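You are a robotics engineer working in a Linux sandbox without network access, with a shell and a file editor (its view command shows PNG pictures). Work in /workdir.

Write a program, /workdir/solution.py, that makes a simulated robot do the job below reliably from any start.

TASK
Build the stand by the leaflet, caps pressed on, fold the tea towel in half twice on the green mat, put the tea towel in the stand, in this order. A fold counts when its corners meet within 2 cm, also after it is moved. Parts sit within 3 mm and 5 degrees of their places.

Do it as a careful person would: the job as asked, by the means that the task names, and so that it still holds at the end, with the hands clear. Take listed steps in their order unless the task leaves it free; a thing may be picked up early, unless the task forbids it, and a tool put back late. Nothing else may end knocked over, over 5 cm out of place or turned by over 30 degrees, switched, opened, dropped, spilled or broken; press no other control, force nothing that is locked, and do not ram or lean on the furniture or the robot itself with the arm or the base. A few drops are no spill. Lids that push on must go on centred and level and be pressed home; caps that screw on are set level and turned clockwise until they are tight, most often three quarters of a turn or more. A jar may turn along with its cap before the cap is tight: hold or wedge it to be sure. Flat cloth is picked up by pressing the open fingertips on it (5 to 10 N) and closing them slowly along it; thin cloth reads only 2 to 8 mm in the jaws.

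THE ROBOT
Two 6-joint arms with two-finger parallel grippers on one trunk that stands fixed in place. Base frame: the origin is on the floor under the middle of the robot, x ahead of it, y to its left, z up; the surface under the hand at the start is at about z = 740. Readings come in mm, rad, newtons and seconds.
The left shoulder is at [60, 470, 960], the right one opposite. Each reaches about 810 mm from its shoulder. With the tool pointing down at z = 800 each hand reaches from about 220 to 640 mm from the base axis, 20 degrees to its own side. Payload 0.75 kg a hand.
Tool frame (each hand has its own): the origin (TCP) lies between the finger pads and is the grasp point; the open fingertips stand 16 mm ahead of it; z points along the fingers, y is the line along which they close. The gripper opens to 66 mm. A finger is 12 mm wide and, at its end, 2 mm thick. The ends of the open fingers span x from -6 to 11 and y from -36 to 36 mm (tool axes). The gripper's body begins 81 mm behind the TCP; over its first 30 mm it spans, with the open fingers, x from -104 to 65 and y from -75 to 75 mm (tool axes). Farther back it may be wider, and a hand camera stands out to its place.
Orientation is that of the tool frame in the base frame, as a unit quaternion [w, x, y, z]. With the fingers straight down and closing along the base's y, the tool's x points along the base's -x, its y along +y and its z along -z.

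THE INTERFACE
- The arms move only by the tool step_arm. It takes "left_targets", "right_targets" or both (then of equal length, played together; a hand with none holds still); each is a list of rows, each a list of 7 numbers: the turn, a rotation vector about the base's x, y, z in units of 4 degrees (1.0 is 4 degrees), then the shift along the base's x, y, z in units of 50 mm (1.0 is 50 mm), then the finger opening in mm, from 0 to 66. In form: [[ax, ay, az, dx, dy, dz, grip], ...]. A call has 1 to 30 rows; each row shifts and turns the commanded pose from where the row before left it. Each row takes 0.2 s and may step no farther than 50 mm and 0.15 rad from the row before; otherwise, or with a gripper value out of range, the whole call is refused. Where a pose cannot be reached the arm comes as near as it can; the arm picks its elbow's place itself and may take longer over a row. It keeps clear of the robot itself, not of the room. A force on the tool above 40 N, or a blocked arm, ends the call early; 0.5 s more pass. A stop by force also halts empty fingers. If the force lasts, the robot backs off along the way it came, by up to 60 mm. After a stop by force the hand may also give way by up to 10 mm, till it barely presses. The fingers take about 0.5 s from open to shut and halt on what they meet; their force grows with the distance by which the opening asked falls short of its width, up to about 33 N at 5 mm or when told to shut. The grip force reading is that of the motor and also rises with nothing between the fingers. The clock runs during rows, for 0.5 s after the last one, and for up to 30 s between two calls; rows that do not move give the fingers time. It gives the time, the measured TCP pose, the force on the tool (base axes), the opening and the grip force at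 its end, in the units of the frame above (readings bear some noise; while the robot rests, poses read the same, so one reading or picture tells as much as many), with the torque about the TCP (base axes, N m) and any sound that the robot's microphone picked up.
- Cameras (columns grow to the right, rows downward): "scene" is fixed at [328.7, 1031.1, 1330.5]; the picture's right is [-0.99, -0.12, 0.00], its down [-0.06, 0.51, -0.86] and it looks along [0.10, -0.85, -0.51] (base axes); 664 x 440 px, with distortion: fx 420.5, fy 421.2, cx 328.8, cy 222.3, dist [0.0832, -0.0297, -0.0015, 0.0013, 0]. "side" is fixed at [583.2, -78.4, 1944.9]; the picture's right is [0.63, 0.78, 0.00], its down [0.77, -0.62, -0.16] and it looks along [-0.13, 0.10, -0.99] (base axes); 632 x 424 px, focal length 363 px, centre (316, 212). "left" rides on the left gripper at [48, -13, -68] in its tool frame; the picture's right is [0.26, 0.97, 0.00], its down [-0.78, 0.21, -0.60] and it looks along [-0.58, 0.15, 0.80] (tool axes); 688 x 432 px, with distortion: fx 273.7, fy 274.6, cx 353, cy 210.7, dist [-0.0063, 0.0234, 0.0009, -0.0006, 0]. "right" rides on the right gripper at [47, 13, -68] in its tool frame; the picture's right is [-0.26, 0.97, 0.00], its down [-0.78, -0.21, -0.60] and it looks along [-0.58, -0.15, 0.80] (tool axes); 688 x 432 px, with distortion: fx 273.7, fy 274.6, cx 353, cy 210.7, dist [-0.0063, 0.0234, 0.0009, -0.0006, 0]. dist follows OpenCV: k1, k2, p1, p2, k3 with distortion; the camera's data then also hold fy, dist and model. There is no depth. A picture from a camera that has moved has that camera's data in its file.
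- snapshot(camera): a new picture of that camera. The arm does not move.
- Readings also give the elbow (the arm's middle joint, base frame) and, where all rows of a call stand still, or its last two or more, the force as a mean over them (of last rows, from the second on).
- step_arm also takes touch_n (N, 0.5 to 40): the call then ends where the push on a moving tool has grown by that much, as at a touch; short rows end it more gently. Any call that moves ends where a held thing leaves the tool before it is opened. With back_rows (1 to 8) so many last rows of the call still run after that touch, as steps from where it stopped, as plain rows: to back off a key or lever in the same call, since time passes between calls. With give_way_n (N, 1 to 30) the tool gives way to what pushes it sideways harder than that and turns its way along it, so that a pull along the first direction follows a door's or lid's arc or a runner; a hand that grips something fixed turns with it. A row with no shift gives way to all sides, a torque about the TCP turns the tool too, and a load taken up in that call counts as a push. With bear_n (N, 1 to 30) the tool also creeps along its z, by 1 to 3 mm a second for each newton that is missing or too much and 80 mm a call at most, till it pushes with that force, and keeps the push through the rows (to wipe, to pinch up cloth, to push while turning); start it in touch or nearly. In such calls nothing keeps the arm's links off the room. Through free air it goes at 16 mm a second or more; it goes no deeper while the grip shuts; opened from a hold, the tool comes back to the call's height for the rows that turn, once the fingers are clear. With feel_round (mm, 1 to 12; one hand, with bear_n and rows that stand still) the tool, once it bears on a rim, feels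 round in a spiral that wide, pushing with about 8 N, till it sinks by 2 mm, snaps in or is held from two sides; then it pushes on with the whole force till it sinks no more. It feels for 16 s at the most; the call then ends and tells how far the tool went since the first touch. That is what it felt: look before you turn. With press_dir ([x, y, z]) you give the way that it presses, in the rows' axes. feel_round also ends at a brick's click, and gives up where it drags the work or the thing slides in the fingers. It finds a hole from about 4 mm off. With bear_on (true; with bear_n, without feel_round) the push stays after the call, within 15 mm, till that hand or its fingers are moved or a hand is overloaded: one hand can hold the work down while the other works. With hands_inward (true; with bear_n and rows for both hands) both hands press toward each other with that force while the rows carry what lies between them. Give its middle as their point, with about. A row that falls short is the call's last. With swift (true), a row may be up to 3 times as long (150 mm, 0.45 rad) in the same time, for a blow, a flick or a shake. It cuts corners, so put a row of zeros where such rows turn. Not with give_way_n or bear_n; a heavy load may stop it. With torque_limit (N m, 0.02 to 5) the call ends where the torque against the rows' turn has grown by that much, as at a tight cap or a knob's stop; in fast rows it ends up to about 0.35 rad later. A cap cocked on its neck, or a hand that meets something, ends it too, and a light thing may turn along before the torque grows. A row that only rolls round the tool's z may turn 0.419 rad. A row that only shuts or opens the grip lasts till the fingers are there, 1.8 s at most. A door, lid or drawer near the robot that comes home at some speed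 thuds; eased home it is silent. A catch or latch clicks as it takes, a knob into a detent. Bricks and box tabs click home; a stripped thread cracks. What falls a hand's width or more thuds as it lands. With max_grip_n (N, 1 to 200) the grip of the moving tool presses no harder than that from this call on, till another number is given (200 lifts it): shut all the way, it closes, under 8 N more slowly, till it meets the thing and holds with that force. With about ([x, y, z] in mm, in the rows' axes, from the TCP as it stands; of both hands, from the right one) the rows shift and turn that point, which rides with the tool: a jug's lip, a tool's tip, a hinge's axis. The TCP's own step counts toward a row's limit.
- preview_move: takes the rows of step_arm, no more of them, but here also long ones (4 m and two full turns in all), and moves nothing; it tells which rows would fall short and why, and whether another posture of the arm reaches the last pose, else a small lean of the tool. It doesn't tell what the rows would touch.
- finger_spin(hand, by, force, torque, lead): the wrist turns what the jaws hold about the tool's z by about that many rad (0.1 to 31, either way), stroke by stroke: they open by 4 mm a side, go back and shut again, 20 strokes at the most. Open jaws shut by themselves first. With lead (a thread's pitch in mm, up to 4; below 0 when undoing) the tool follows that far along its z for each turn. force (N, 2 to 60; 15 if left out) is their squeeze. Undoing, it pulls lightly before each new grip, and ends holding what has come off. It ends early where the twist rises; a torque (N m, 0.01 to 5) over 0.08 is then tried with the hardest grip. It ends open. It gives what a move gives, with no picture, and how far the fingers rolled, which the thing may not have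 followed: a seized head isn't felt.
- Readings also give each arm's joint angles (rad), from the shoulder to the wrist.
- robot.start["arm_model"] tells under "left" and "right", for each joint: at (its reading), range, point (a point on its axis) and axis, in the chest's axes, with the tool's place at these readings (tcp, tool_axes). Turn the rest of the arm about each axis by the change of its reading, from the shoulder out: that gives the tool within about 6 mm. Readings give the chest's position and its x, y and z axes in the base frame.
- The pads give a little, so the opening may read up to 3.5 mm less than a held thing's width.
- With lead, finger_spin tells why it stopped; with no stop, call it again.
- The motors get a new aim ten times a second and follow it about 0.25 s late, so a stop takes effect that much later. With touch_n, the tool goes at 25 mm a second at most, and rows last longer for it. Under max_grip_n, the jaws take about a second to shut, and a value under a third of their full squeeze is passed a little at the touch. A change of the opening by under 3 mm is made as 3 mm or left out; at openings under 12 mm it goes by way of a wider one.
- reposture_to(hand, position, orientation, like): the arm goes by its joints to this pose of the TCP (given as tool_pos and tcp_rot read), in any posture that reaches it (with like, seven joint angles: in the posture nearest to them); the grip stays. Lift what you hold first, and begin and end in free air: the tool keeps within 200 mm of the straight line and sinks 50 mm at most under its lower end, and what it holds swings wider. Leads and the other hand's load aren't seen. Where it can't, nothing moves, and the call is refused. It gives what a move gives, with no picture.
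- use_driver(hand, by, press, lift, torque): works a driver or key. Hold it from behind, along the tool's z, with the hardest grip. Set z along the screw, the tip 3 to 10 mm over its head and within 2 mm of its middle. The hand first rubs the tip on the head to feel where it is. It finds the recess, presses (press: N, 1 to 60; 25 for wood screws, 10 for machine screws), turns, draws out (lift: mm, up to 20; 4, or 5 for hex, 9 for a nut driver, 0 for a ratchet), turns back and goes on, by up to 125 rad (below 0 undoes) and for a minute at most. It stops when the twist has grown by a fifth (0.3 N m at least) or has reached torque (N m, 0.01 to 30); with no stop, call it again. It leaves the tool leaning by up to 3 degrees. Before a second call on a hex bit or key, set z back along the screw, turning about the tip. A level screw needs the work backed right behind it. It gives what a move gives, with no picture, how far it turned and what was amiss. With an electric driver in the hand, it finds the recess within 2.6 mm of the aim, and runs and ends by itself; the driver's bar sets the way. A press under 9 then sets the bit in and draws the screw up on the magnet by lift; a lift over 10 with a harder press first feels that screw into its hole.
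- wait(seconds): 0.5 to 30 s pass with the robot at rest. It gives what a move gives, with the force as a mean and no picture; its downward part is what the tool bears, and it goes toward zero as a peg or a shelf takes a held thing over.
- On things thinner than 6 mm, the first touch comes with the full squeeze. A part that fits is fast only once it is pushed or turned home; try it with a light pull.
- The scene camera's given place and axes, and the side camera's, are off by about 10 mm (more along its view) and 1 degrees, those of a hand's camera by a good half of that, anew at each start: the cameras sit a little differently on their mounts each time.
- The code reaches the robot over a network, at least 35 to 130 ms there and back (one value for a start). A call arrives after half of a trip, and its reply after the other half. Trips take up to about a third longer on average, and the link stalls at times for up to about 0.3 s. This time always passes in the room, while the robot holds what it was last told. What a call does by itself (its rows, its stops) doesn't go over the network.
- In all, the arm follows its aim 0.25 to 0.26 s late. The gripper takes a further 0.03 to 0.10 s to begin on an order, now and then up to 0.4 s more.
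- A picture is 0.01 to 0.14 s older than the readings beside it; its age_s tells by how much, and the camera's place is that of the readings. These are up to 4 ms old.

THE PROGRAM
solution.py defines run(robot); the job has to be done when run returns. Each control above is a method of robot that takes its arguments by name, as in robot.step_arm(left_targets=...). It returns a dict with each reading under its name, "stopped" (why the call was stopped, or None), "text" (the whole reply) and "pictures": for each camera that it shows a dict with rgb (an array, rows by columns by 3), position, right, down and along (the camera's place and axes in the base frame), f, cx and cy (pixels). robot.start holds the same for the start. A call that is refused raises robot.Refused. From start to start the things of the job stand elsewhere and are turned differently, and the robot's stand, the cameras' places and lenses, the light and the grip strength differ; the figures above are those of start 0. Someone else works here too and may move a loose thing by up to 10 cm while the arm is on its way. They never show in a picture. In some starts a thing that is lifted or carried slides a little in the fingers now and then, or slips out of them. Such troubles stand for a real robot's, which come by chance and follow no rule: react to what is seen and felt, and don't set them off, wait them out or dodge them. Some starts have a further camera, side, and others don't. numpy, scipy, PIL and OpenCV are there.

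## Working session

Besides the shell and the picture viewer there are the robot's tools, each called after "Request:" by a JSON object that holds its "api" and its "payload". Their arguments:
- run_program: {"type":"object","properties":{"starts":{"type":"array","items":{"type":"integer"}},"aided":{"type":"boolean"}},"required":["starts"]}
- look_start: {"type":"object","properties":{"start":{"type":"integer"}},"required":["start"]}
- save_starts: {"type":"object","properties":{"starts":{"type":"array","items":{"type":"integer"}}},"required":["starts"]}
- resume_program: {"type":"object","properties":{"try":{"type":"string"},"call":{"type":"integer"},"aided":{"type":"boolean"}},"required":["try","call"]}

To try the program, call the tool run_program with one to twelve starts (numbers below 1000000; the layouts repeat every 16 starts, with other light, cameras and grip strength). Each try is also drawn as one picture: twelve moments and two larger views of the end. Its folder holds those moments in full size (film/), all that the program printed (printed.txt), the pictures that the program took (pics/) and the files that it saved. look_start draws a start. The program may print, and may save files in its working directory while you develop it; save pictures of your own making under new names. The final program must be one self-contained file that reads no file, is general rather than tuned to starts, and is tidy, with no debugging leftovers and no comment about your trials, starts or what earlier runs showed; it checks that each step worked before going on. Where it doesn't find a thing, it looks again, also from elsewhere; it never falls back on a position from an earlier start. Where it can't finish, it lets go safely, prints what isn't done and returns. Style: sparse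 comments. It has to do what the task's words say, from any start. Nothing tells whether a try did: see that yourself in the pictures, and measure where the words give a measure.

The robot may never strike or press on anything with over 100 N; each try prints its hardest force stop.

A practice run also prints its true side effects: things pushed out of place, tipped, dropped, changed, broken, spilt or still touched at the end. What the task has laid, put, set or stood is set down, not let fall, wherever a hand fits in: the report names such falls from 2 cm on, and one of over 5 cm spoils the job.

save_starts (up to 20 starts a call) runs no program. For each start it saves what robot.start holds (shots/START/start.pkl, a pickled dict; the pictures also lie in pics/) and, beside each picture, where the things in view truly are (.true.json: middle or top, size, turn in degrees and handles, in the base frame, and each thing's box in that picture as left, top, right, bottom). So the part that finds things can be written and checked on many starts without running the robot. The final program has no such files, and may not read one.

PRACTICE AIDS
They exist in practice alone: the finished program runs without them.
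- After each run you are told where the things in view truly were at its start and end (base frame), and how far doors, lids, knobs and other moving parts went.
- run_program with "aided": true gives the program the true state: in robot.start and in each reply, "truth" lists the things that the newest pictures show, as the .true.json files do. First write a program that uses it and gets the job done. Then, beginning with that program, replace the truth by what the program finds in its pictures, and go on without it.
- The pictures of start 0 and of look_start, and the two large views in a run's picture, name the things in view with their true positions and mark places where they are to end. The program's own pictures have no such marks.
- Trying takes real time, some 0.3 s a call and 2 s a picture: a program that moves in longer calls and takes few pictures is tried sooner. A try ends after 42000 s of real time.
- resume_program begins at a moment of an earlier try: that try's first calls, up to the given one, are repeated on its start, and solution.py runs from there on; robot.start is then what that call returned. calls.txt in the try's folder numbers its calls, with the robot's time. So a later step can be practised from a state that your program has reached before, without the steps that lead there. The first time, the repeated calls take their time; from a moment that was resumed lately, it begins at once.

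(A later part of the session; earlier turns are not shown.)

```bash
cd /workdir && cat runs/026_start0/log.txt | sed -E 's/ +/ /g' | cut -c1-175
```

```text
reposture
 0 [-0.43 -2.13 -3.04] [-0.03 0.41 -0.64] [-0.29 0.41 0. -0. 0. 0.35] [ 3.5 18.11 0. 97.17 0. 64.92 -2.18] [ 479.8 -444.7 898.6]
 [-1.45 -2.17 -3.64] [-0.03 0.53 -0.64] [-0.29 0.36 0.21 -0. -0.04 0.35] [ 3.5 18.39 0. 97.8 0. 64.11 -2.18] [ 478.8 -444.8 894. ]
 [-1.45 -1.97 -2.94] [-0.03 0.41 -0.64] [-0.27 0.24 0.25 -0. -0.07 0.38] [ 3.5 18.62 0. 98.09 0. 63.43 -2.18] [ 478.8 -444.6 890.7]
 [-1.77 -2.05 -3.34] [-0.03 0.41 -0.64] [-0.28 0.23 0.35 -0. -0.17 0.37] [ 3.5 18.91 0. 98.49 0. 62.68 -2.18] [ 478.5 -444.7 886.3]
 [-1.58 -1.96 -2.94] [-0.03 0.41 -0.64] [-0.27 0.23 0.27 -0. -0.08 0.38] [ 3.5 19.19 0. 98.78 0. 62.11 -2.18] [ 478.7 -444.6 882.7]
 [-1.4 -2.07 -2.85] [-0.03 0.41 -0.64] [-0.28 0.26 0.2 -0. -0.05 0.36] [ 3.5 19.71 0. 99.01 0. 61.48 -2.18] [ 478.9 -444.7 878.8]
 [-2.12 -2.13 -3.65] [-0.03 0.53 -0.64] [-0.29 0.29 0.34 -0. -0.1 0.35] [ 3.5 20. 0. 99.52 0. 60.79 -2.18] [ 478.2 -444.8 874. ]
 [-1.53 -1.97 -3.45] [-0.03 0.41 -0.64] [-0.27 0.31 0.26 -0. -0.16 0.38] [ 3.5 20.4 0. 99.58 0. 60.1 -2.18] [ 478.8 -444.6 870.2]
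 [-1.74 -1.96 -2.85] [-0.03 0.41 -0.64] [-0.26 0.22 0.27 -0. -0.08 0.38] [ 3.5 20.68 0. 99.92 0. 59.47 -2.18] [ 478.6 -444.6 866.8]
 [-1.38 -2.28 -3.05] [-0.03 0.41 -0.64] [-0.31 0.31 0.18 -0. -0.07 0.33] [ 3.5 21.2 0. 100.1 0. 58.9 -2.18] [ 479. -444.9 862.6]
 [-0.98 -2. -3.16] [-0.03 0.41 -0.64] [-0.27 0.38 0.07 -0. -0.04 0.37] [ 3.5 21.6 0. 100.32 0. 58.21 -2.18] [ 479.4 -444.6 858.5]
 [-1.99 -1.94 -3.26] [-0.03 0.53 -0.64] [-0.26 0.3 0.23 -0. -0.01 0.38] [ 3.5 22. 0. 100.73 0. 57.58 -2.18] [ 478.4 -444.6 854.4]
 [-1.61 -1.97 -2.96] [-0.03 0.41 -0.64] [-0.27 0.28 0.21 -0. -0.07 0.38] [ 3.5 22.29 0. 100.9 0. 57.01 -2.18] [ 478.8 -444.6 850.7]
15.2
zeros
 0 [-2.12 -0.28 -2.74] [-0.03 0.41 -0.2 ] [-0.04 0.1 0.42 -0. -0.11 0.17] [ 3.5 17.82 0. 97.57 0. 64.69 -2.52] [ 478.1 -444.5 898.9]
 [-2.33 -0.36 -3.34] [-0.03 0.41 -0.2 ] [-0.05 0.12 0.52 -0. -0.23 0.16] [ 3.5 17.88 0. 97.69 0. 64.69 -2.52] [ 477.9 -444.6 898.3]
 [-2.33 -0.36 -3.34] [-0.03 0.41 -0.2 ] [-0.05 0.12 0.52 -0. -0.23 0.16] [ 3.5 17.88 0. 97.69 0. 64.69 -2.52] [ 477.9 -444.6 898.3]
 [-2.33 -0.36 -3.34] [-0.03 0.41 -0.2 ] [-0.05 0.12 0.52 -0. -0.23 0.16] [ 3.5 17.88 0. 97.69 0. 64.69 -2.52] [ 477.9 -444.6 898.3]
 [-2.33 -0.36 -3.34] [-0.03 0.41 -0.2 ] [-0.05 0.12 0.52 -0. -0.23 0.16] [ 3.5 17.88 0. 97.69 0. 64.69 -2.52] [ 477.9 -444.6 898.3]
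 [-2.33 -0.36 -3.34] [-0.03 0.41 -0.2 ] [-0.05 0.12 0.52 -0. -0.23 0.16] [ 3.5 17.88 0. 97.69 0. 64.69 -2.52] [ 477.9 -444.6 898.3]
 [-2.33 -0.36 -3.34] [-0.03 0.41 -0.2 ] [-0.05 0.12 0.52 -0. -0.23 0.16] [ 3.5 17.88 0. 97.69 0. 64.69 -2.52] [ 477.9 -444.6 898.3]
 [-2.33 -0.36 -3.34] [-0.03 0.41 -0.2 ] [-0.05 0.12 0.52 -0. -0.23 0.16] [ 3.5 17.88 0. 97.69 0. 64.69 -2.52] [ 477.9 -444.6 898.3]
 [-2.33 -0.36 -3.34] [-0.03 0.41 -0.2 ] [-0.05 0.12 0.52 -0. -0.23 0.16] [ 3.5 17.88 0. 97.69 0. 64.69 -2.52] [ 477.9 -444.6 898.3]
 [-2.33 -0.36 -3.34] [-0.03 0.41 -0.2 ] [-0.05 0.12 0.52 -0. -0.23 0.16] [ 3.5 17.88 0. 97.69 0. 64.69 -2.52] [ 477.9 -444.6 898.3]
 [-2.33 -0.36 -3.34] [-0.03 0.41 -0.2 ] [-0.05 0.12 0.52 -0. -0.23 0.16] [ 3.5 17.88 0. 97.69 0. 64.69 -2.52] [ 477.9 -444.6 898.3]
joint 1
 0 [-1.81 -0.09 -3.44] [ 0.07 0.76 -0.09] [-0.07 0.42 0.08 0.13 0.26 -0.03] [ 3.5 18.11 0. 97.4 0.11 64.97 -2.52] [ 478.4 -444.3 898.2]
 m [-3.46 -0.36 -8.55] [-0.08 1.37 0. ] [-0.05 0.9 0.41 0. 0.07 -0.05] [ 3.5 18.11 0. 97.4 0.11 65.2 -2.52] [ 477.7 -444.7 898.1]
 [-2.57 -0.19 -6.54] [-0.05 0.85 -0. ] [-0.03 0.59 0.47 -0. -0.21 -0.03] [ 3.5 18.11 0. 97.4 0.11 64.92 -2.52] [ 478.3 -444.5 897.9]
 [-2.98 -0.35 -4.44] [-0.05 0.78 -0.11] [-0.05 0.31 0.46 0. 0.01 0.07] [ 3.5 18.11 0. 97.4 0.11 65.2 -2.52] [ 477.6 -444.7 897.8]
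 [-2.67 -0.25 -3.33] [-0.03 0.59 -0.11] [-0.04 0.17 0.45 0. -0.02 0.08] [ 3.5 18.22 0. 97.4 0.11 65.09 -2.52] [ 477.6 -444.6 896.7]
 [-2.75 -0.33 -3.43] [-0.03 0.63 -0.11] [-0.05 0.19 0.44 0.01 0.01 0.06] [ 3.5 18.51 0. 97.4 0.11 64.97 -2.52] [ 477.2 -444.7 894.4]
 [-2.21 -0.24 -3.43] [-0.14 0.44 -0.11] [ 0.02 0.18 0.46 -0.12 -0.18 0.18] [ 3.5 18.79 0. 97.4 0.11 64.8 -2.52] [ 477.4 -444.6 892.2]
 [-3.07 -0.27 -5.53] [-0.16 0.94 0. ] [ 0.01 0.51 0.39 -0.11 0.05 0.06] [ 3.5 19.42 0. 97.4 0.11 65.09 -2.52] [ 476.2 -444.7 887.9]
 [-2.51 -0.18 -3.73] [-0.14 0.64 0. ] [ 0.02 0.28 0.37 -0.11 0. 0.07] [ 3.5 19.48 0. 97.4 0.11 64.97 -2.52] [ 476.4 -444.6 887.5]
 [-2.25 -0.27 -3.64] [-0.13 0.46 -0.11] [ 0.01 0.21 0.46 -0.11 -0.2 0.17] [ 3.5 19.82 0. 97.4 0.11 64.92 -2.52] [ 476.3 -444.7 885.4]
 [-2.88 -0.41 -3.94] [-0.02 0.63 0.01] [-0.06 0.23 0.5 0.02 -0.1 -0.08] [ 3.5 20.11 0. 97.4 0.11 64.97 -2.52] [ 475.3 -444.9 882.9]
 [-2.08 -0.24 -3.75] [-0.13 0.55 -0.1 ] [ 0.01 0.31 0.33 -0.1 -0.08 0.16] [ 3.5 20.4 0. 97.4 0.11 64.92 -2.52] [ 475.7 -444.7 880.9]
 [-3.59 -0.22 -5.36] [-0.16 1.05 -0.1 ] [ 0.01 0.5 0.39 -0.09 0.17 0.16] [ 3.5 20.91 0. 97.4 0.11 65.2 -2.52] [ 473.8 -444.8 877.1]
 [-3.77 -0.18 -4.37] [-0.14 0.87 -0.1 ] [ 0.01 0.28 0.53 -0.09 0.06 0.16] [ 3.5 21.08 0. 97.4 0.11 65.2 -2.52] [ 473.2 -444.8 875.9]
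joint 4
 0 [-2.14 1.22 -3.44] [0.03 0.3 0.14] [ 0.14 0.09 0.59 0.05 -0.38 -0.02] [ 3.5 17.82 0. 97.8 -0.11 64.52 -2.52] [ 478.1 -444.8 898.2]
 m [ -3.54 -0.05 -10.42] [-0.08 1.37 0. ] [-0.01 1.04 0.59 0. -0.26 -0.01] [ 3.5 17.88 0. 98.09 -0.11 64.23 -2.52] [ 477.3 -444.9 896.2]
 [ -3.02 -0.05 -10.81] [-0.07 1.22 0. ] [-0.01 1.07 0.63 0. -0.47 -0.01] [ 3.5 17.88 0. 98.09 -0.11 64.11 -2.52] [ 477.3 -444.9 895.8]
 [ -4.3 0.06 -11. ] [-0.09 1.53 0. ] [ 0.01 1.05 0.7 0.01 -0.22 0. ] [ 3.5 17.88 0. 98.09 -0.11 64.57 -2.52] [ 475.5 -444.9 895.6]
 [ -3.77 0.06 -10.99] [-0.08 1.38 0. ] [ 0.01 1.05 0.7 0.01 -0.37 0. ] [ 3.5 17.88 0. 98.09 -0.11 64.57 -2.52] [ 475.5 -444.9 895.6]
 [ -3.25 0.06 -10.98] [-0.07 1.23 0. ] [ 0.01 1.05 0.7 0.01 -0.52 0. ] [ 3.5 17.88 0. 98.09 -0.11 64.57 -2.52] [ 475.5 -444.9 895.6]
 [ -4.55 -0.24 -10.68] [-0.08 1.54 0.11] [-0.04 0.99 0.73 0.01 -0.19 -0.15] [ 3.5 17.88 0. 98.09 -0.11 65.09 -2.52] [ 473.7 -445.3 895.9]
 [ -4.32 -0.22 -10.67] [-0.08 1.5 0.11] [-0.03 1.01 0.7 0.01 -0.21 -0.15] [ 3.5 17.88 0. 98.09 -0.11 65.2 -2.52] [ 473.4 -445.3 895.9]
 [ -3.5 -0.24 -10.77] [-0.07 1.24 0.11] [-0.04 1. 0.74 0.01 -0.5 -0.15] [ 3.5 17.88 0. 98.09 -0.11 65.09 -2.52] [ 473.7 -445.3 895.8]
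 [ -4.48 -0.15 -10.97] [-0.19 1.54 0.11] [ 0.03 1.04 0.73 -0.11 -0.22 -0.04] [ 3.5 17.88 0. 98.2 -0.11 65.49 -2.52] [ 472.2 -445.3 895.6]
 [ -4.75 -0.1 -10.97] [-0.2 1.73 0.11] [ 0.03 1.11 0.63 -0.11 0. -0.03] [ 3.5 17.88 0. 98.2 -0.11 65.72 -2.52] [ 471.4 -445.3 895.6]
 [ -4.23 -0.1 -10.97] [-0.19 1.58 0.11] [ 0.03 1.11 0.63 -0.11 -0.15 -0.03] [ 3.5 17.88 0. 98.2 -0.11 65.72 -2.52] [ 471.4 -445.3 895.6]
 [ -3.7 -0.1 -10.98] [-0.18 1.43 0.11] [ 0.03 1.11 0.63 -0.11 -0.3 -0.03] [ 3.5 17.88 0. 98.2 -0.11 65.72 -2.52] [ 471.4 -445.3 895.6]
 [ -3.69 -0.17 -10.98] [-0.17 1.28 0.11] [ 0.02 1.02 0.76 -0.11 -0.5 -0.04] [ 3.5 17.88 0. 98.2 -0.11 65.78 -2.52] [ 470.9 -445.4 895.6]
joint 3
 0 [-0.52 2.55 -3.14] [-0.01 0.41 0.55] [ 0.34 0.41 0.03 0.02 -0.03 -0.21] [ 3.38 18.11 0. 97.17 0.11 64.8 -2.41] [ 479.7 -444.5 898.5]
 m [-3.04 0.02 -8.59] [-0.08 1.38 0. ] [0. 0.97 0.3 0. 0.11 0. ] [ 3.38 18.11 0. 97.17 0.17 64.92 -2.41] [ 479.4 -444.5 898.4]
 [-2.64 -0.48 -8.59] [-0.21 1.25 0.06] [-0. 0.97 0.3 -0.15 -0.01 -0. ] [ 3.38 18.11 0. 97.17 0.17 64.8 -2.41] [ 479.8 -444.5 898.4]
 [-2.64 -0.95 -8.59] [-0.35 1.24 0.13] [-0. 0.97 0.3 -0.3 -0.01 -0. ] [ 3.38 18.11 0. 97.17 0.17 64.8 -2.41] [ 479.8 -444.5 898.4]
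 [-2.64 -1.42 -8.6 ] [-0.48 1.24 0.19] [-0. 0.97 0.3 -0.45 -0.01 -0. ] [ 3.38 18.11 0. 97.17 0.17 64.8 -2.41] [ 479.8 -444.5 898.4]
 [-2.75 -0.38 -8.7 ] [-0.16 1.25 0.03] [-0.01 0.96 0.34 -0.09 -0.04 -0. ] [ 3.38 18.11 0. 97.17 0.57 64.8 -2.29] [ 479.6 -443. 898.3]
 [-2.46 -0.87 -8.71] [-0.29 1.13 -0.03] [-0.01 0.94 0.37 -0.24 -0.17 0.11] [ 3.38 18.11 0. 97.17 0.57 64.69 -2.41] [ 479.9 -443. 898.3]
 [-2.47 -1.34 -8.71] [-0.42 1.12 0.04] [-0.01 0.94 0.37 -0.39 -0.17 0.11] [ 3.38 18.11 0. 97.17 0.57 64.69 -2.41] [ 479.9 -443. 898.3]
 [-3.19 -0.46 -8.62] [-0.11 1.37 -0.01] [-0.05 0.95 0.35 -0.04 0.08 -0.03] [ 3.38 18.11 0. 97.17 1.09 64.92 -2.29] [ 479.1 -441.7 898.4]
 [-3.09 -0.84 -8.63] [-0.25 1.36 0.05] [-0.04 0.96 0.32 -0.19 0.09 -0.01] [ 3.38 18.11 0. 97.17 1.09 64.92 -2.29] [ 479.2 -441.6 898.4]
 [-2.6 0.17 -8.34] [-0.03 1.25 0.01] [ 0. 0.95 0.28 0.04 0.02 -0.02] [ 3.38 18.11 0. 97.17 1.49 64.8 -2.41] [ 479.6 -440.1 898.7]
 [-2.49 -0.11 -8.35] [-0.17 1.24 0.07] [ 0.03 0.97 0.25 -0.11 0.03 0. ] [ 3.38 18.11 0. 97.17 1.6 64.69 -2.41] [ 479.7 -439.9 898.7]
 [-2.51 -0.58 -8.37] [-0.31 1.24 0.13] [ 0.03 0.97 0.25 -0.26 0.03 0. ] [ 3.38 18.11 0. 97.17 1.6 64.69 -2.41] [ 479.7 -439.9 898.7]
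 [-2.52 -1.05 -8.38] [-0.44 1.23 0.19] [ 0.03 0.97 0.25 -0.41 0.03 0. ] [ 3.38 18.11 0. 97.17 1.6 64.69 -2.41] [ 479.7 -439.9 898.7]
joint 5
 0 [-0.96 2.74 -2.64] [0.11 0.54 0.17] [ 0.31 0.36 -0. 0.15 0.17 0.07] [ 3.38 17.99 0. 97.17 0. 64.97 -2.18] [ 479.3 -445.2 899. ]
 m [-3.62 0.15 -9.08] [-0.09 1.49 0. ] [0.02 0.98 0.39 0. 0.12 0.02] [ 3.38 17.99 0. 97.4 0. 64.97 -2.18] [ 478.4 -445.1 898.4]
 [-3.32 0.14 -9.08] [-0.08 1.37 0.15] [ 0.02 0.96 0.42 0. -0. -0.13] [ 3.38 17.99 0. 97.4 0. 64.92 -2.18] [ 478.7 -445.1 898.4]
 [-3.32 0.14 -9.08] [-0.08 1.37 0.3 ] [ 0.02 0.96 0.42 0. -0. -0.28] [ 3.38 17.99 0. 97.4 0. 64.92 -2.18] [ 478.7 -445.1 898.4]
 [-3.22 0.13 -9.08] [-0.08 1.38 0.11] [ 0.02 0.98 0.39 0. 0.01 -0.09] [ 3.38 17.99 0. 97.4 0. 64.92 -1.89] [ 478.8 -445.1 898.4]
 [-3.22 0.13 -9.08] [-0.08 1.38 0.26] [ 0.02 0.98 0.39 0. 0.01 -0.24] [ 3.38 17.99 0. 97.4 0. 64.92 -1.89] [ 478.8 -445.1 898.4]
 [-2.83 0.01 -9.08] [-0.08 1.26 0.41] [ 0. 0.98 0.39 0. -0.11 -0.41] [ 3.38 17.99 0. 97.4 0. 64.8 -1.89] [ 479.2 -445.2 898.4]
 [-3.64 -0.15 -9.28] [-0.09 1.49 0.44] [-0.02 0.99 0.41 0. 0.08 -0.47] [ 3.38 17.99 0. 97.4 0. 64.97 -1.72] [ 478.4 -445.4 898.2]
 [-3.13 0.02 -9.18] [-0.07 1.26 0.13] [ 0. 0.94 0.48 0. -0.15 -0.13] [ 3.38 17.99 0. 97.4 0. 64.8 -1.32] [ 478.9 -445.2 898.3]
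 [-3.03 0.02 -9.18] [-0.07 1.26 0.28] [ 0. 0.95 0.45 0. -0.14 -0.28] [ 3.38 17.99 0. 97.4 0. 64.8 -1.32] [ 479. -445.2 898.3]
 [-3.63 0.05 -9.18] [-0.08 1.38 0.09] [ 0. 0.92 0.51 0.01 -0.05 -0.09] [ 3.38 17.99 0. 97.4 0. 64.97 -0.92] [ 478.4 -445.2 898.3]
 [-3.63 0.05 -9.18] [-0.08 1.38 0.24] [ 0. 0.92 0.51 0.01 -0.05 -0.24] [ 3.38 17.99 0. 97.4 0. 64.97 -0.92] [ 478.4 -445.2 898.3]
 [-3.53 0.05 -9.18] [-0.08 1.38 0.05] [ 0. 0.94 0.48 0.01 -0.04 -0.05] [ 3.38 17.99 0. 97.4 0. 64.92 -0.57] [ 478.5 -445.2 898.3]
 [-3.53 0.05 -9.18] [-0.08 1.38 0.2 ] [ 0. 0.94 0.48 0.01 -0.04 -0.2 ] [ 3.38 17.99 0. 97.4 0. 64.92 -0.57] [ 478.5 -445.2 898.3]
joint 2
 0 [-1.98 1.93 -3.14] [-0.02 0.76 -0.11] [0.25 0.36 0.1 0.03 0.3 0.35] [ 3.38 17.99 0. 97.29 -0.11 65.09 -2.18] [ 478.3 -445.6 898.5]
 m [-3.94 -0.03 -9.35] [-0.09 1.6 -0. ] [-0.01 1.02 0.39 0. 0.19 -0.01] [ 3.38 18.11 0. 97.4 -0.11 65.32 -2.18] [ 477.1 -445.7 897.6]
 [-2.28 0.12 -8.72] [-0.07 1.11 -0. ] [ 0.02 0.96 0.35 -0. -0.2 0.02] [ 3.38 18.11 0. 97.52 -0.11 64.97 -2.18] [ 477.9 -445.5 897.5]
 [-1.74 0.04 -8. ] [-0.06 1.07 -0. ] [ 0.01 0.98 0.18 0. -0.08 0. ] [ 3.38 18.11 0. 97.52 -0.11 65.09 -2.18] [ 477.6 -445.6 897.5]
 [-1.29 0.06 -7.78] [-0.06 1.04 -0. ] [ 0.01 1.02 0.07 0. -0.05 0.01] [ 3.38 18.11 0. 97.57 -0.11 65.09 -2.18] [ 477.2 -445.6 897. ]
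 [-0.74 0.08 -7.57] [-0.05 0.89 -0. ] [ 0.01 1.01 0.04 0. -0.16 0.01] [ 3.38 18.11 0. 97.69 -0.11 64.97 -2.18] [ 476.9 -445.6 896.5]
 [-1.5 -0.02 -7.75] [ 0.06 1.09 -0. ] [-0.06 1.01 0.08 0.13 -0.01 -0.12] [ 3.38 18.11 0. 97.92 -0.11 64.97 -2.18] [ 475.3 -445.8 895.6]
 [-1.14 0.01 -7.54] [ 0.06 1.05 -0. ] [-0.06 1.04 -0. 0.13 0.01 -0.11] [ 3.38 18.11 0. 97.98 -0.11 64.97 -2.18] [ 474.8 -445.8 895.1]
 [-1.99 0.01 -7.93] [ 0.06 1.02 -0. ] [-0.06 0.91 0.28 0.13 -0.18 -0.11] [ 3.38 18.11 0. 98.32 -0.11 64.97 -2.18] [ 473.1 -445.9 894. ]
 [-1.23 0.01 -7.42] [ 0.07 0.87 -0. ] [-0.06 0.91 0.18 0.13 -0.23 -0.11] [ 3.38 18.11 0. 98.32 -0.11 64.97 -2.18] [ 473. -445.9 893.8]
 [-2.98 -0.04 -9.42] [-0.06 1.17 -0. ] [-0.01 0.97 0.52 0.01 -0.32 -0.01] [ 3.38 18.11 0. 98.89 -0.11 64.8 -2.18] [ 470.4 -446.1 891.1]
 [-2.7 0.2 -8.92] [-0.05 1.13 -0. ] [ 0.02 0.96 0.43 0.02 -0.26 0.02] [ 3.38 18.11 0. 98.89 -0.11 64.97 -2.18] [ 469.8 -445.9 890.9]
 [-2.34 0.13 -8.62] [-0.05 1.1 -0. ] [ 0.01 0.98 0.34 0.02 -0.22 0.01] [ 3.38 18.11 0. 99.01 -0.11 64.97 -2.18] [ 469.3 -446. 890.5]
 [-2.38 0.08 -8.22] [-0.05 1.18 -0. ] [ 0. 0.99 0.25 0.02 -0.06 -0. ] [ 3.38 18.11 0. 99.12 -0.11 64.97 -2.18] [ 468.4 -446.1 890.2]
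```

```bash
cd /workdir
cat > dev/e21.py <<'E'
def run(robot):
    try:
        rig = Hands(robot); R = rig.right
        rig.resync(R, rest_pose(R))
        for n, (x, y, h) in enumerate([(480, -445, 0.1), (630, -360, 1.5), (330, -330, 1.5), (500, -245, -0.1)]):
            for slow in (0, 1):
                top = tool_pose([x, y, 838], h); rig.move(R, rest_pose(R)); rig.move(R, raised(top, 20))
                say('pose', n, slow)
                q = R.ik(top); out = toward(q[0])
                away = R.ik(shifted(top, 14 * UP + 3.5 * out)) - q + rad([0.6, 0, 0, 0.8, 0, 1.0])
                lag = R.lag(q, -np.sign(away)); back = R.lag(q, np.sign(away))
                def err(t):
                    d = inverse(t) @ R.fk(R.read); e = (R.fk(R.read) - t)[:3, 3]
                    return np.r_[e @ out, e @ np.cross(UP, out), e[2], deg(turn_of(d))]
                for k in range(9):
                    shares = (0.75, 0.5, 0.3, 0.15, 0) if slow else (0.5, 0.15, 0)
                    rig.send({R: [q + away - back] * 2 + [q + s * away - lag for s in shares]})
                    e = err(top); seen = R.read - R.aim
                    lag = lag + (seen - lag) / min(k + 1, 3)
                    line = [e, deg(seen)]
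                    if k > 4:
                        hold = lag * [0.3, 1, 1, 0.3, 1, 0.3]; r0 = R.read.copy()
                        for dz in (3, 6):
                            t = raised(top, -dz); qq = R.ik(t); qq[[0, 3, 5]] += (r0 - q)[[0, 3, 5]]
                            rig.send({R: [(R.aim + qq - hold) / 2, qq - hold]}); line.append(err(t)[[0, 1, 2, 5]])
                    say('  ', *line)
                R.goal = R.pose
    except Exception:
        say(traceback.format_exc())
E
python3 dev/build.py dev/devtools.py dev/e21.py
```

```text
(no output)
```

Request:
{"api": "run_program", "payload": {"starts": [0]}}

```text
start 0: the program ran to its end; ended at 243 s after 153 calls; force stops 0; side effects: none; picture: runs/027_start0/film.png
truly, at the start (base frame, mm): stand middle [499.0, -344.0, 779.0], turned -98.0 degrees; long slat middle [328.0, 432.0, 754.0], turned -87.0 degrees; long slat middle [371.0, 435.0, 754.0], turned -87.0 degrees; long slat middle [414.0, 437.0, 754.0], turned -87.0 degrees; long slat middle [457.0, 440.0, 754.0], turned -87.0 degrees; short slat middle [497.0, 482.0, 754.0], turned -87.0 degrees; short slat middle [540.0, 484.0, 754.0], turned -87.0 degrees; short slat middle [583.0, 486.0, 754.0], turned -87.0 degrees; short slat middle [628.0, 520.0, 754.0], turned 86.0 degrees; price board middle [499.0, -344.0, 778.0], turned -98.0 degrees; dowel cap middle [514.0, 295.0, 758.0], turned -160.0 degrees; dowel cap middle [628.0, 310.0, 758.0], turned -46.0 degrees; tea towel middle [433.0, 32.0, 741.0], its own corners [[327.0, 261.0, 741.0], [262.0, -134.0, 733.0], [532.0, -190.0, 741.0], [599.0, 205.0, 741.0]], 100% lying open; green mat top [485.0, 30.0, 740.0], turned -90.0 degrees; stand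 top [499.0, -344.0, 752.0], turned -98.0 degrees
truly, at the end (base frame, mm): stand middle [499.0, -344.0, 779.0], turned -98.0 degrees; long slat middle [328.0, 432.0, 754.0], turned -87.0 degrees; long slat middle [371.0, 435.0, 754.0], turned -87.0 degrees; long slat middle [414.0, 437.0, 754.0], turned -87.0 degrees; long slat middle [457.0, 440.0, 754.0], turned -87.0 degrees; short slat middle [497.0, 482.0, 754.0], turned -87.0 degrees; short slat middle [540.0, 484.0, 754.0], turned -87.0 degrees; short slat middle [583.0, 486.0, 754.0], turned -87.0 degrees; short slat middle [628.0, 520.0, 754.0], turned 86.0 degrees; price board middle [499.0, -344.0, 778.0], turned -98.0 degrees; dowel cap middle [514.0, 295.0, 758.0], turned -160.0 degrees; dowel cap middle [628.0, 310.0, 758.0], turned -46.0 degrees; tea towel middle [433.0, 32.0, 741.0], its own corners [[327.0, 261.0, 741.0], [262.0, -134.0, 733.0], [532.0, -190.0, 741.0], [599.0, 205.0, 741.0]], 100% lying open; green mat top [485.0, 30.0, 740.0], turned -90.0 degrees; stand top [499.0, -344.0, 752.0], turned -98.0 degrees; stand leaflet middle [787.0, 54.0, 873.0], turned -96.0 degrees
```

```bash
cd /workdir && cat runs/027_start0/log.txt | sed -E 's/ +/ /g' | cut -c1-175
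```

```text
pose 0 0
 [-1.66 0.7 -1.6 -0.13 0.34 -0.12] [0.37 0.38 0.1 0.29 0.14 0.04]
 [-0.7 -0.06 0.4 0.13 -0.22 0.34] [ 0.42 0.11 0.48 0.15 -0.19 0.52]
 [ 0.85 -0.85 0.6 0.01 -0.11 0.11] [0.28 0.25 0.14 0.22 0.01 0.28]
 [ 0.83 -1.15 0.1 -0.11 -0.01 0.11] [0.14 0.36 0.02 0.36 0.09 0.1 ]
 [-0.69 0.24 -0.3 0.11 0.12 -0.12] [0.37 0.27 0.26 0.13 0.06 0.27]
 [-0.41 -0.18 1.1 0.11 0.12 -0.12] [0.34 0.16 0.15 0.08 0.32 0.23] [-0.52 -0.37 0.2 -0.12] [-0.62 -0.26 -0.6 -0.12]
 [-1.23 1.18 -0.4 -0.01 0.11 -0.23] [0.48 0.16 0.42 0.18 0.09 0.16] [-0.74 1.05 -1.2 -0.23] [-0.63 1.24 0.4 -0.23]
 [-0.9 1.66 -0.2 -0.12 0.11 0.23] [0.55 0.16 0.4 0.32 0.14 0.53] [-0.29 1.82 -0.2 0.23] [-0.49 1.83 -0.7 0.23]
 [-0.39 0.22 0.3 0.11 0.01 -0.23] [0.52 0.1 0.39 0.08 0.13 0.25] [-0.7 0.04 -1.3 -0.23] [-0.29 0.12 -0.1 -0.23]
pose 0 1
 [-1.7 1.8 -1.2 0.21 0.35 -0.23] [ 0.68 0.33 0.09 -0.12 0.21 0.48]
 [ 0.95 0.85 -0.8 0. -0. 0.11] [ 0.8 0.57 -0.12 -0.12 0.19 0.71]
 [ 0.91 -1.56 0.1 -0.11 -0.12 0.34] [ 0.48 0.52 -0.15 0.01 0.15 0.59]
 [-0.16 -0.99 1. -0.12 0.11 0.34] [ 0.46 0.4 -0.17 0.06 0.48 0.67]
 [-0.63 1.24 0. 0.01 -0.11 -0.12] [ 0.76 0.29 0.17 -0.03 0.05 0.67]
 [-0.27 0.52 -0.6 -0.11 -0.01 0.11] [0.66 0.42 0.09 0.11 0.08 0.69] [-0.28 0.32 -0.8 0.23] [-0.28 0.32 0.3 0.23]
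 [-0.48 0.43 -0.4 -0.11 -0.01 -0.12] [0.66 0.37 0.17 0.16 0.05 0.46] [-0.58 0.33 -0.9 -0. ] [-0.39 0.22 -0.3 0.11]
 [ 0.34 -1.02 -0. 0.11 0.12 -0. ] [ 0.57 0.51 -0.12 -0.08 0.32 0.58] [-0.79 -1.56 -0.9 -0. ] [-0.39 -1.48 0.8 -0.12]
 [-0.48 0.43 0.1 0.01 -0.11 -0.12] [ 0.68 0.29 0.23 0.01 -0.01 0.53] [-0.6 0.04 0. -0.12] [-0.39 0.22 1. -0.12]
pose 1 0
 [-1. 2.23 -1.4 -0.01 -0.16 -0.08] [ 0.5 2.04 0.91 0.31 -0.53 0.26]
 [ 0.06 -0.73 2.4 -0.24 0.09 0.08] [ 0.43 2.29 -0.04 0.28 0.42 0.28]
 [ 0.58 0.91 1.6 -0.16 0.01 -0.08] [ 0.54 2.52 -0.57 0.33 0.75 0.26]
 [-0.41 -0.53 -0.7 0.08 -0.08 0.24] [ 0.42 2.04 0.7 0.37 -0.25 0.42]
 [-0.49 -0.42 1.7 -0.01 -0.16 0.08] [0.37 1.89 0.58 0.49 0.05 0.28]
 [ 0.74 0.16 -0.1 -0.08 -0.08 0.16] [ 0.42 2.46 -0.3 0.48 0.45 0.43] [ 0.28 -0.15 0.2 0.16] [0.04 0.2 0.5 0.16]
 [-0.88 0.17 0.7 0.33 0.15 -0.08] [ 0.52 1.5 1.42 0.18 -0.64 0.39] [-1.08 0.21 3.8 0.08] [-0.06 0.22 6.7 0.08]
 [ 1.8 0.88 1.5 -0.01 -0.16 -0.08] [ 0.49 2.55 -0.82 0.5 0.71 0.29] [ 0.43 0.63 -0.1 -0.08] [ 0.11 0.59 -0.6 -0.08]
 [-0.22 -0.06 -1.4 -0.08 -0.08 0.08] [0.43 2.24 0.25 0.49 0.03 0.36] [-0.98 0.19 -0.8 -0.08] [-0.51 -0. 2.2 -0.08]
pose 1 1
 [-1.3 1.17 0.2 0.08 0.08 -0.08] [ 0.48 1.81 1.03 0.05 -0.46 0.28]
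 [ 0.53 0.61 0. -0.08 0.08 0.08] [ 0.56 2.14 0.39 -0.01 -0.05 0.45]
 [-1.3 0.15 -0.5 -0.08 0.08 -0.08] [ 0.56 1.65 1.45 -0.04 -0.57 0.32]
 [ 1.62 0.5 1.4 -0.01 -0.16 0.16] [ 0.53 2.37 -0.3 0.16 0.35 0.48]
 [ 0.57 -0.21 0.7 -0.01 -0.16 -0.17] [0.45 2.17 0.14 0.21 0.1 0.13]
 [ 0.35 0.24 -0.6 -0.16 0.01 0.24] [ 0.52 2.45 -0.2 0.14 0.35 0.55] [-0.08 0.12 1.3 0.24] [-0.28 0.15 1.9 0.24]
 [ 0.33 0.65 0.6 -0.17 -0.16 -0.08] [ 0.51 2.46 -0.41 0.31 0.57 0.28] [-0.18 0.65 1.3 -0.08] [-0.18 0.65 1.8 -0.08]
 [ 0.06 -0.22 0.1 -0.16 0.01 -0.08] [ 0.47 2.51 -0.46 0.22 0.64 0.23] [-0.22 -0.06 1. -0.17] [-0.41 -0.02 1. -0.17]
 [-0.51 0.51 0.2 -0.16 0.01 0.08] [ 0.53 2.37 -0.2 0.23 0.58 0.42] [-1.06 0.31 0.4 0.08] [-0.34 0.37 3.4 0.08]
pose 2 0
 [-1.99 1.37 1.4 -0.4 0.1 -0.25] [ 0.5 -0.15 -0.08 0.33 0.74 0. ]
 [ 0.63 0.35 -1. 0.32 -0.17 0.16] [ 0.58 -0.09 0.11 0.3 0.13 0.25]
 [ 0.58 -0.19 1.6 -0.01 -0.16 0.08] [ 0.42 -0.31 -0.14 0.52 0.7 -0.06]
 [ 0.81 0.26 1.4 -0.01 -0.16 0.16] [ 0.46 -0.31 -0.23 0.58 0.77 0.03]
 [ 1.84 0.73 -0.9 0.01 0.16 0.16] [ 0.72 0.22 -0.51 0.25 0.64 0.58]
 [-1.47 0.42 0. -0. 0. 0.08] [ 0.64 -0.29 0.08 0.38 0.52 0.39] [-0.98 0.28 -0.9 0.08] [-0.89 0.24 -1.5 0.08]
 [-0.23 -0.44 -0.7 -0.16 0.01 0.08] [ 0.45 -0. -0.15 0.5 0.6 0.14] [-0.5 -0.75 -2. 0.08] [-0.41 -0.58 -0.8 0.16]
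 [ 0.36 0.49 -1.3 -0. 0. -0.08] [ 0.64 0.15 -0.14 0.42 0.35 0.24] [ 0.71 -0.14 -1.1 0.08] [ 0.17 -0.32 -1.4 0.24]
 [ 0.37 0.93 -1.2 -0.16 0.01 0.08] [ 0.7 0.29 -0.26 0.54 0.46 0.36] [ 0.55 1.07 -1.2 0.16] [1. 0.84 0. 0.16]
pose 2 1
 [-1.18 1.85 -1.1 -0.16 0.01 -0.25] [ 0.63 0.22 0.07 0.26 -0.03 0.17]
 [ 0.19 0.58 0.3 -0.08 -0.08 0.4 ] [ 0.66 0.22 -0.01 0.42 0.08 0.5 ]
 [ 0.36 0.26 0.4 -0.16 0.01 -0.17] [ 0.64 0.29 -0.17 0.46 0.3 0.08]
 [ 0.74 -1.4 0. 0.01 0.32 -0.17] [ 0.57 0.43 -0.31 -0.02 0.36 0.29]
 [ 0.1 0.62 0.1 -0.01 -0.32 0.16] [ 0.55 0.22 -0.04 0.65 0.03 0.06]
 [0.5 0.53 1. 0.17 0.16 0.08] [ 0.84 0.17 -0.22 0.07 0.31 0.74] [0.1 0.4 0.1 0.16] [-0.09 0.27 -0.3 0.16]
 [-0.07 -1.43 -0.8 0.09 0.24 -0.17] [ 0.57 0.38 -0.12 -0.08 0.09 0.36] [ 0.25 -1.48 -0.4 0.08] [-0.43 -1.69 -1.2 0.08]
 [-0.03 0.81 -0.5 0.07 -0.25 -0.08] [ 0.68 0.26 0.05 0.4 -0.18 0.15] [-1.06 0.78 -0.6 -0.08] [-0.48 0.81 -0.1 0.08]
 [ 0.06 0.76 -1.4 -0.17 -0.16 0.16] [ 0.65 0.53 -0.05 0.55 -0.16 0.23] [ 0.01 0.67 -0. 0.24] [-0.48 0.81 0.2 0.4 ]
pose 3 0
 [-2.86 0.79 -3.7 0.02 0.34 -0.23] [ 0.35 0.35 0.72 0.34 -0.39 -0.09]
 [ 0.42 1.92 -1.3 0.35 0.21 0.34] [0.65 0.78 0.22 0.14 0.06 0.63]
 [ 1.13 0.88 0.4 0.1 -0.23 0. ] [ 0.69 0.65 0.24 0. -0.15 0.56]
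 [ 0.68 1.34 1.5 -0.34 0.02 -0.11] [ 0.6 0.48 0.28 0.49 -0.11 0.15]
 [ 0.45 -0.23 2.4 -0.01 -0.11 0.23] [0.57 0.37 0.2 0.21 0.11 0.55]
 [ 1.56 -0.91 -0.4 -0.12 -0.11 0.12] [ 0.45 0.71 -0.01 0.3 -0.12 0.35] [ 1.33 -0.91 0.3 0.23] [ 1.33 -0.91 1.2 0.23]
 [ 0.9 0.89 1.5 0.11 -0.12 0.12] [ 0.7 0.57 -0.13 0.09 0.2 0.73] [0.59 0.93 1.2 0.23] [1.26 0.7 1.3 0.23]
 [-0.93 0.59 0.2 -0.11 0.01 0.12] [ 0.62 0.35 0.45 0.32 -0.19 0.59] [-1.02 0.64 -0.3 0. ] [-0.58 0.63 -1. 0.12]
 [ 0.13 -0.4 0.9 0.11 -0.12 -0.11] [0.61 0.41 0.17 0.07 0.03 0.5 ] [-0.4 -0.13 0.3 -0.11] [-0.36 -0.27 -0. -0.11]
pose 3 1
 [-1.37 2.16 -2.3 -0.22 0.24 0.12] [ 0.45 0.36 0.41 0.5 -0.3 0.29]
 [-0.19 -0.8 0. 0.24 0.22 -0.34] [ 0.4 0.53 0.11 0.4 0.15 -0.08]
 [ 0.76 -0.28 -0.8 0.22 -0.24 0.23] [ 0.52 0.6 0.14 0.1 -0.2 0.58]
 [-0.66 1.57 0.6 0.1 -0.23 0.12] [ 0.73 0.24 0.56 0.1 -0.34 0.75]
 [-0.76 0.05 -0.5 0.24 0.22 -0.34] [0.59 0.51 0.25 0.16 0.1 0.17]
 [-0.22 0.45 -0.4 0.11 -0.01 -0.11] [ 0.65 0.48 0.33 0.11 -0.1 0.37] [ 0.45 0.44 -0.2 -0.11] [ 0.18 0.13 0.9 -0.11]
 [ 0.47 -1.93 -1. 0.1 -0.23 0. ] [ 0.45 0.54 0.37 -0.05 -0.38 0.32] [-0.11 -1.74 0.5 0. ] [ 0.48 -1.7 0.5 0. ]
 [-0.7 1.26 1.9 -0.46 -0.09 0.23] [ 0.55 -0.02 0.85 0.49 -0.53 0.41] [-1.15 1.04 0.8 0.12] [-0.84 0.99 0.3 0.12]
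 [-0.28 -1.43 1.1 0.11 -0.12 -0.11] [ 0.44 0.14 0.59 0.06 -0.25 0.22] [-0.06 -1.43 0.6 -0.11] [ 0.17 -1.43 0.2 0. ]
```

```bash
cd /workdir && cat > dev/e22.py <<'E'
def run(robot):
    try:
        rig = Hands(robot); R = rig.right
        top = tool_pose([480, -445, 900], 0.1)
        rig.resync(R, top)
        def go(rows):
            r = rig.take(robot.step_arm(right_targets=[list(map(float, x)) + [66] for x in rows])); return np.array(r['right_tool_pos'])
        def probe(tag):
            out = []
            for k in range(3):
                go([[0, 0, 0, 0.1, 0.1, 0.3]] * 2); out.append(go([[0, 0, 0, -0.05, -0.05, -0.15]] * 4))
            say(tag, np.mean(out, 0), np.std(out, 0), rig.reply['right_tcp_rot'])
        probe('first'); say(rig.reply['text'])
        go([[0, 0, 0, 0.004, 0.0004, 0.014]] * 30); probe('tiny +6 +0.6 +21')
        go([[0, 0, 0, -0.12, -0.012, -0.42]]); probe('back')
        rng = np.random.default_rng(0)
        for k in range(6):
            rows = rng.normal(0, [0.3, 0.3, 0.3, 0.15, 0.15, 0.1], (15, 6)); rows[:, 5] = np.abs(rows[:, 5])
            go(np.r_[rows, -rows[::-1]]); probe('mirror')
        for k in range(6):
            rows = rng.normal(0, [0, 0, 0, 0.15, 0.15, 0.1], (30, 6)); rows -= rows.mean(0)
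            go(rows); probe('shifts')
    except Exception:
        say(traceback.format_exc())
E
python3 dev/build.py dev/devtools.py dev/e22.py
```

```text
(no output)
```

Request:
{"api": "run_program", "payload": {"starts": [0]}}

```text
start 0: the program ran to its end; ended at 195 s after 105 calls; force stops 0; side effects: none; picture: runs/028_start0/film.png
truly, at the start (base frame, mm): stand middle [499.0, -344.0, 779.0], turned -98.0 degrees; long slat middle [328.0, 432.0, 754.0], turned -87.0 degrees; long slat middle [371.0, 435.0, 754.0], turned -87.0 degrees; long slat middle [414.0, 437.0, 754.0], turned -87.0 degrees; long slat middle [457.0, 440.0, 754.0], turned -87.0 degrees; short slat middle [497.0, 482.0, 754.0], turned -87.0 degrees; short slat middle [540.0, 484.0, 754.0], turned -87.0 degrees; short slat middle [583.0, 486.0, 754.0], turned -87.0 degrees; short slat middle [628.0, 520.0, 754.0], turned 86.0 degrees; price board middle [499.0, -344.0, 778.0], turned -98.0 degrees; dowel cap middle [514.0, 295.0, 758.0], turned -160.0 degrees; dowel cap middle [628.0, 310.0, 758.0], turned -46.0 degrees; tea towel middle [433.0, 32.0, 741.0], its own corners [[327.0, 261.0, 741.0], [262.0, -134.0, 733.0], [532.0, -190.0, 741.0], [599.0, 205.0, 741.0]], 100% lying open; green mat top [485.0, 30.0, 740.0], turned -90.0 degrees; stand top [499.0, -344.0, 752.0], turned -98.0 degrees
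truly, at the end (base frame, mm): stand middle [499.0, -344.0, 779.0], turned -98.0 degrees; long slat middle [328.0, 432.0, 754.0], turned -87.0 degrees; long slat middle [371.0, 435.0, 754.0], turned -87.0 degrees; long slat middle [414.0, 437.0, 754.0], turned -87.0 degrees; long slat middle [457.0, 440.0, 754.0], turned -87.0 degrees; short slat middle [497.0, 482.0, 754.0], turned -87.0 degrees; short slat middle [540.0, 484.0, 754.0], turned -87.0 degrees; short slat middle [583.0, 486.0, 754.0], turned -87.0 degrees; short slat middle [628.0, 520.0, 754.0], turned 86.0 degrees; price board middle [499.0, -344.0, 778.0], turned -98.0 degrees; dowel cap middle [514.0, 295.0, 758.0], turned -160.0 degrees; dowel cap middle [628.0, 310.0, 758.0], turned -46.0 degrees; tea towel middle [433.0, 32.0, 741.0], its own corners [[327.0, 261.0, 741.0], [262.0, -134.0, 733.0], [532.0, -190.0, 741.0], [599.0, 205.0, 741.0]], 100% lying open; green mat top [485.0, 30.0, 740.0], turned -90.0 degrees; stand top [499.0, -344.0, 752.0], turned -98.0 degrees
```

```bash
cd /workdir && cat runs/028_start0/log.txt | sed -E 's/ +/ /g' | cut -c1-175
```

```text
first [ 479.03 -444.73 898.03] [0.9 0.49 1.03] [-0.005, -0.049, 0.999, -0.001]
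clock: 9.0
left_tool_pos: [322.9, 143.1, 1042.8]
left_tcp_rot: [-0.008, 0.002, 1.0, 0.009]
left_contact_force: [-1.9, 0.2, -0.3]
left_moment: [0.0, 0.01, 0.01]
left_grip_width: 65.9
left_grasp_force: 0.0
left_joint angles: [0.894, 0.222, 0.0, 1.339, 0.002, 1.604, 0.888]
left_elbow: [138.0, 373.0, 1239.1]
right_tool_pos: [478.9, -445.3, 897.8]
right_tcp_rot: [-0.005, -0.049, 0.999, -0.001]
right_contact_force: [1.3, 0.9, 1.3]
right_moment: [-0.01, 0.05, -0.07]
right_grip_width: 65.9
right_grasp_force: 0.0
right_joint angles: [0.059, 0.319, 0.0, 1.695, -0.002, 1.138, -0.038]
right_elbow: [210.1, -461.0, 1226.2]
right joints allow a turn about the tool's z of: [2.967, -2.967]
chest position: [0.1, 0.1, 960.1]
chest axes: [[1.0, 0.0, 0.0], [0.0, 1.0, 0.0], [0.0, 0.0, 1.0]]
tiny +6 +0.6 +21 [ 483.9 -444.3 914.03] [0.51 0.94 0.52] [-0.009, -0.05, 0.999, -0.001]
back [ 477.6 -445. 896.5] [0.49 0.54 0.65] [-0.007, -0.049, 0.999, -0.001]
mirror [ 479.67 -445.3 896.77] [0.76 0.94 0.68] [-0.006, -0.05, 0.999, 0.0]
mirror [ 478.83 -445.57 896.83] [0.09 0.5 0.12] [-0.005, -0.05, 0.999, -0.003]
mirror [ 479.2 -445.4 896.87] [1.22 0.86 1.72] [-0.004, -0.05, 0.999, -0.001]
mirror [ 479.13 -444.6 897.53] [0.81 0.22 0.8 ] [-0.005, -0.049, 0.999, 0.002]
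mirror [ 477.47 -444.4 891.97] [0.87 0.36 0.97] [-0.011, -0.051, 0.999, -0.002]
mirror [ 477.3 -445.93 892.4 ] [0.51 0.48 0.57] [-0.01, -0.05, 0.999, -0.001]
shifts [ 479.07 -444.93 897.2 ] [0.9 0.7 0.54] [-0.003, -0.05, 0.999, 0.0]
shifts [ 478.2 -445.8 893.07] [0.37 0.65 0.78] [-0.009, -0.05, 0.999, 0.001]
shifts [ 478.43 -446.17 893.5 ] [1.25 0.9 1.24] [-0.008, -0.05, 0.999, 0.0]
shifts [ 477.93 -446.03 892.23] [0.5 1.04 1.32] [-0.008, -0.05, 0.999, 0.001]
shifts [ 478.63 -446.5 891.57] [0.71 0.7 0.74] [-0.009, -0.049, 0.999, 0.0]
shifts [ 479.23 -446.27 897.3 ] [0.52 0.26 0.65] [-0.005, -0.05, 0.999, 0.001]
```

```bash
cd /workdir/dev && python3 - <<'E'
from lib import *
S=shots('024_start0')
print([(s.n,s.tag) for s in S if 60<s.n<135])
Q=[s for s in S if s.tag=='ref'][:2]+[s for s in S if s.tag=='engaged'][:1]+[s for s in S if s.tag=='bar'][:1]
grid([s.rgb[:300] for s in Q],labels=[s.tag for s in Q])
E
```

```text
[(67, 'ref'), (74, 'bar'), (87, 'bar'), (94, 'ref'), (101, 'hover'), (104, 'engaged'), (112, 'stand'), (114, 'stand'), (116, 'bar'), (124, 'ref'), (131, 'hover'), (134, 'engaged')]
```

View /workdir/view/a.png

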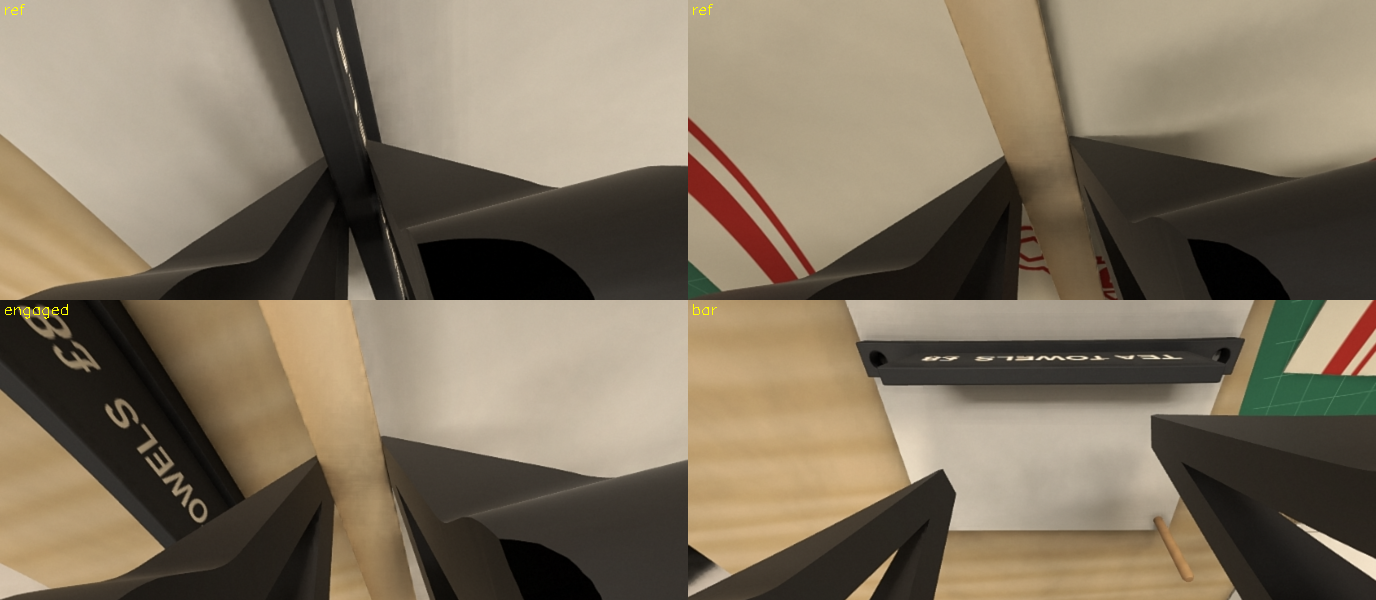

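```bash
cd /workdir/dev && python3 - <<'E'
from lib import *
S=shots('023_start0','board')
print([(s.n,s.tag) for s in S])
def gam(im): return (255*(im/255.)**0.55).astype(np.uint8)
Q=[s for s in shots('024_start0','bar')][:1]+S[:1]
ims=[cv2.resize(gam(s.rgb[0:130,130:600]),None,fx=2.5,fy=2.5,interpolation=cv2.INTER_CUBIC) for s in Q]
R=shots('024_start0','ref')[0]
ims.append(cv2.resize(gam(R.rgb[230:432,280:500]),None,fx=1.6,fy=1.6,interpolation=cv2.INTER_CUBIC))
grid(ims,cols=1)
E
```

```text
[(77, 'boardpre'), (80, 'boardheld'), (86, 'boardparked')]
```

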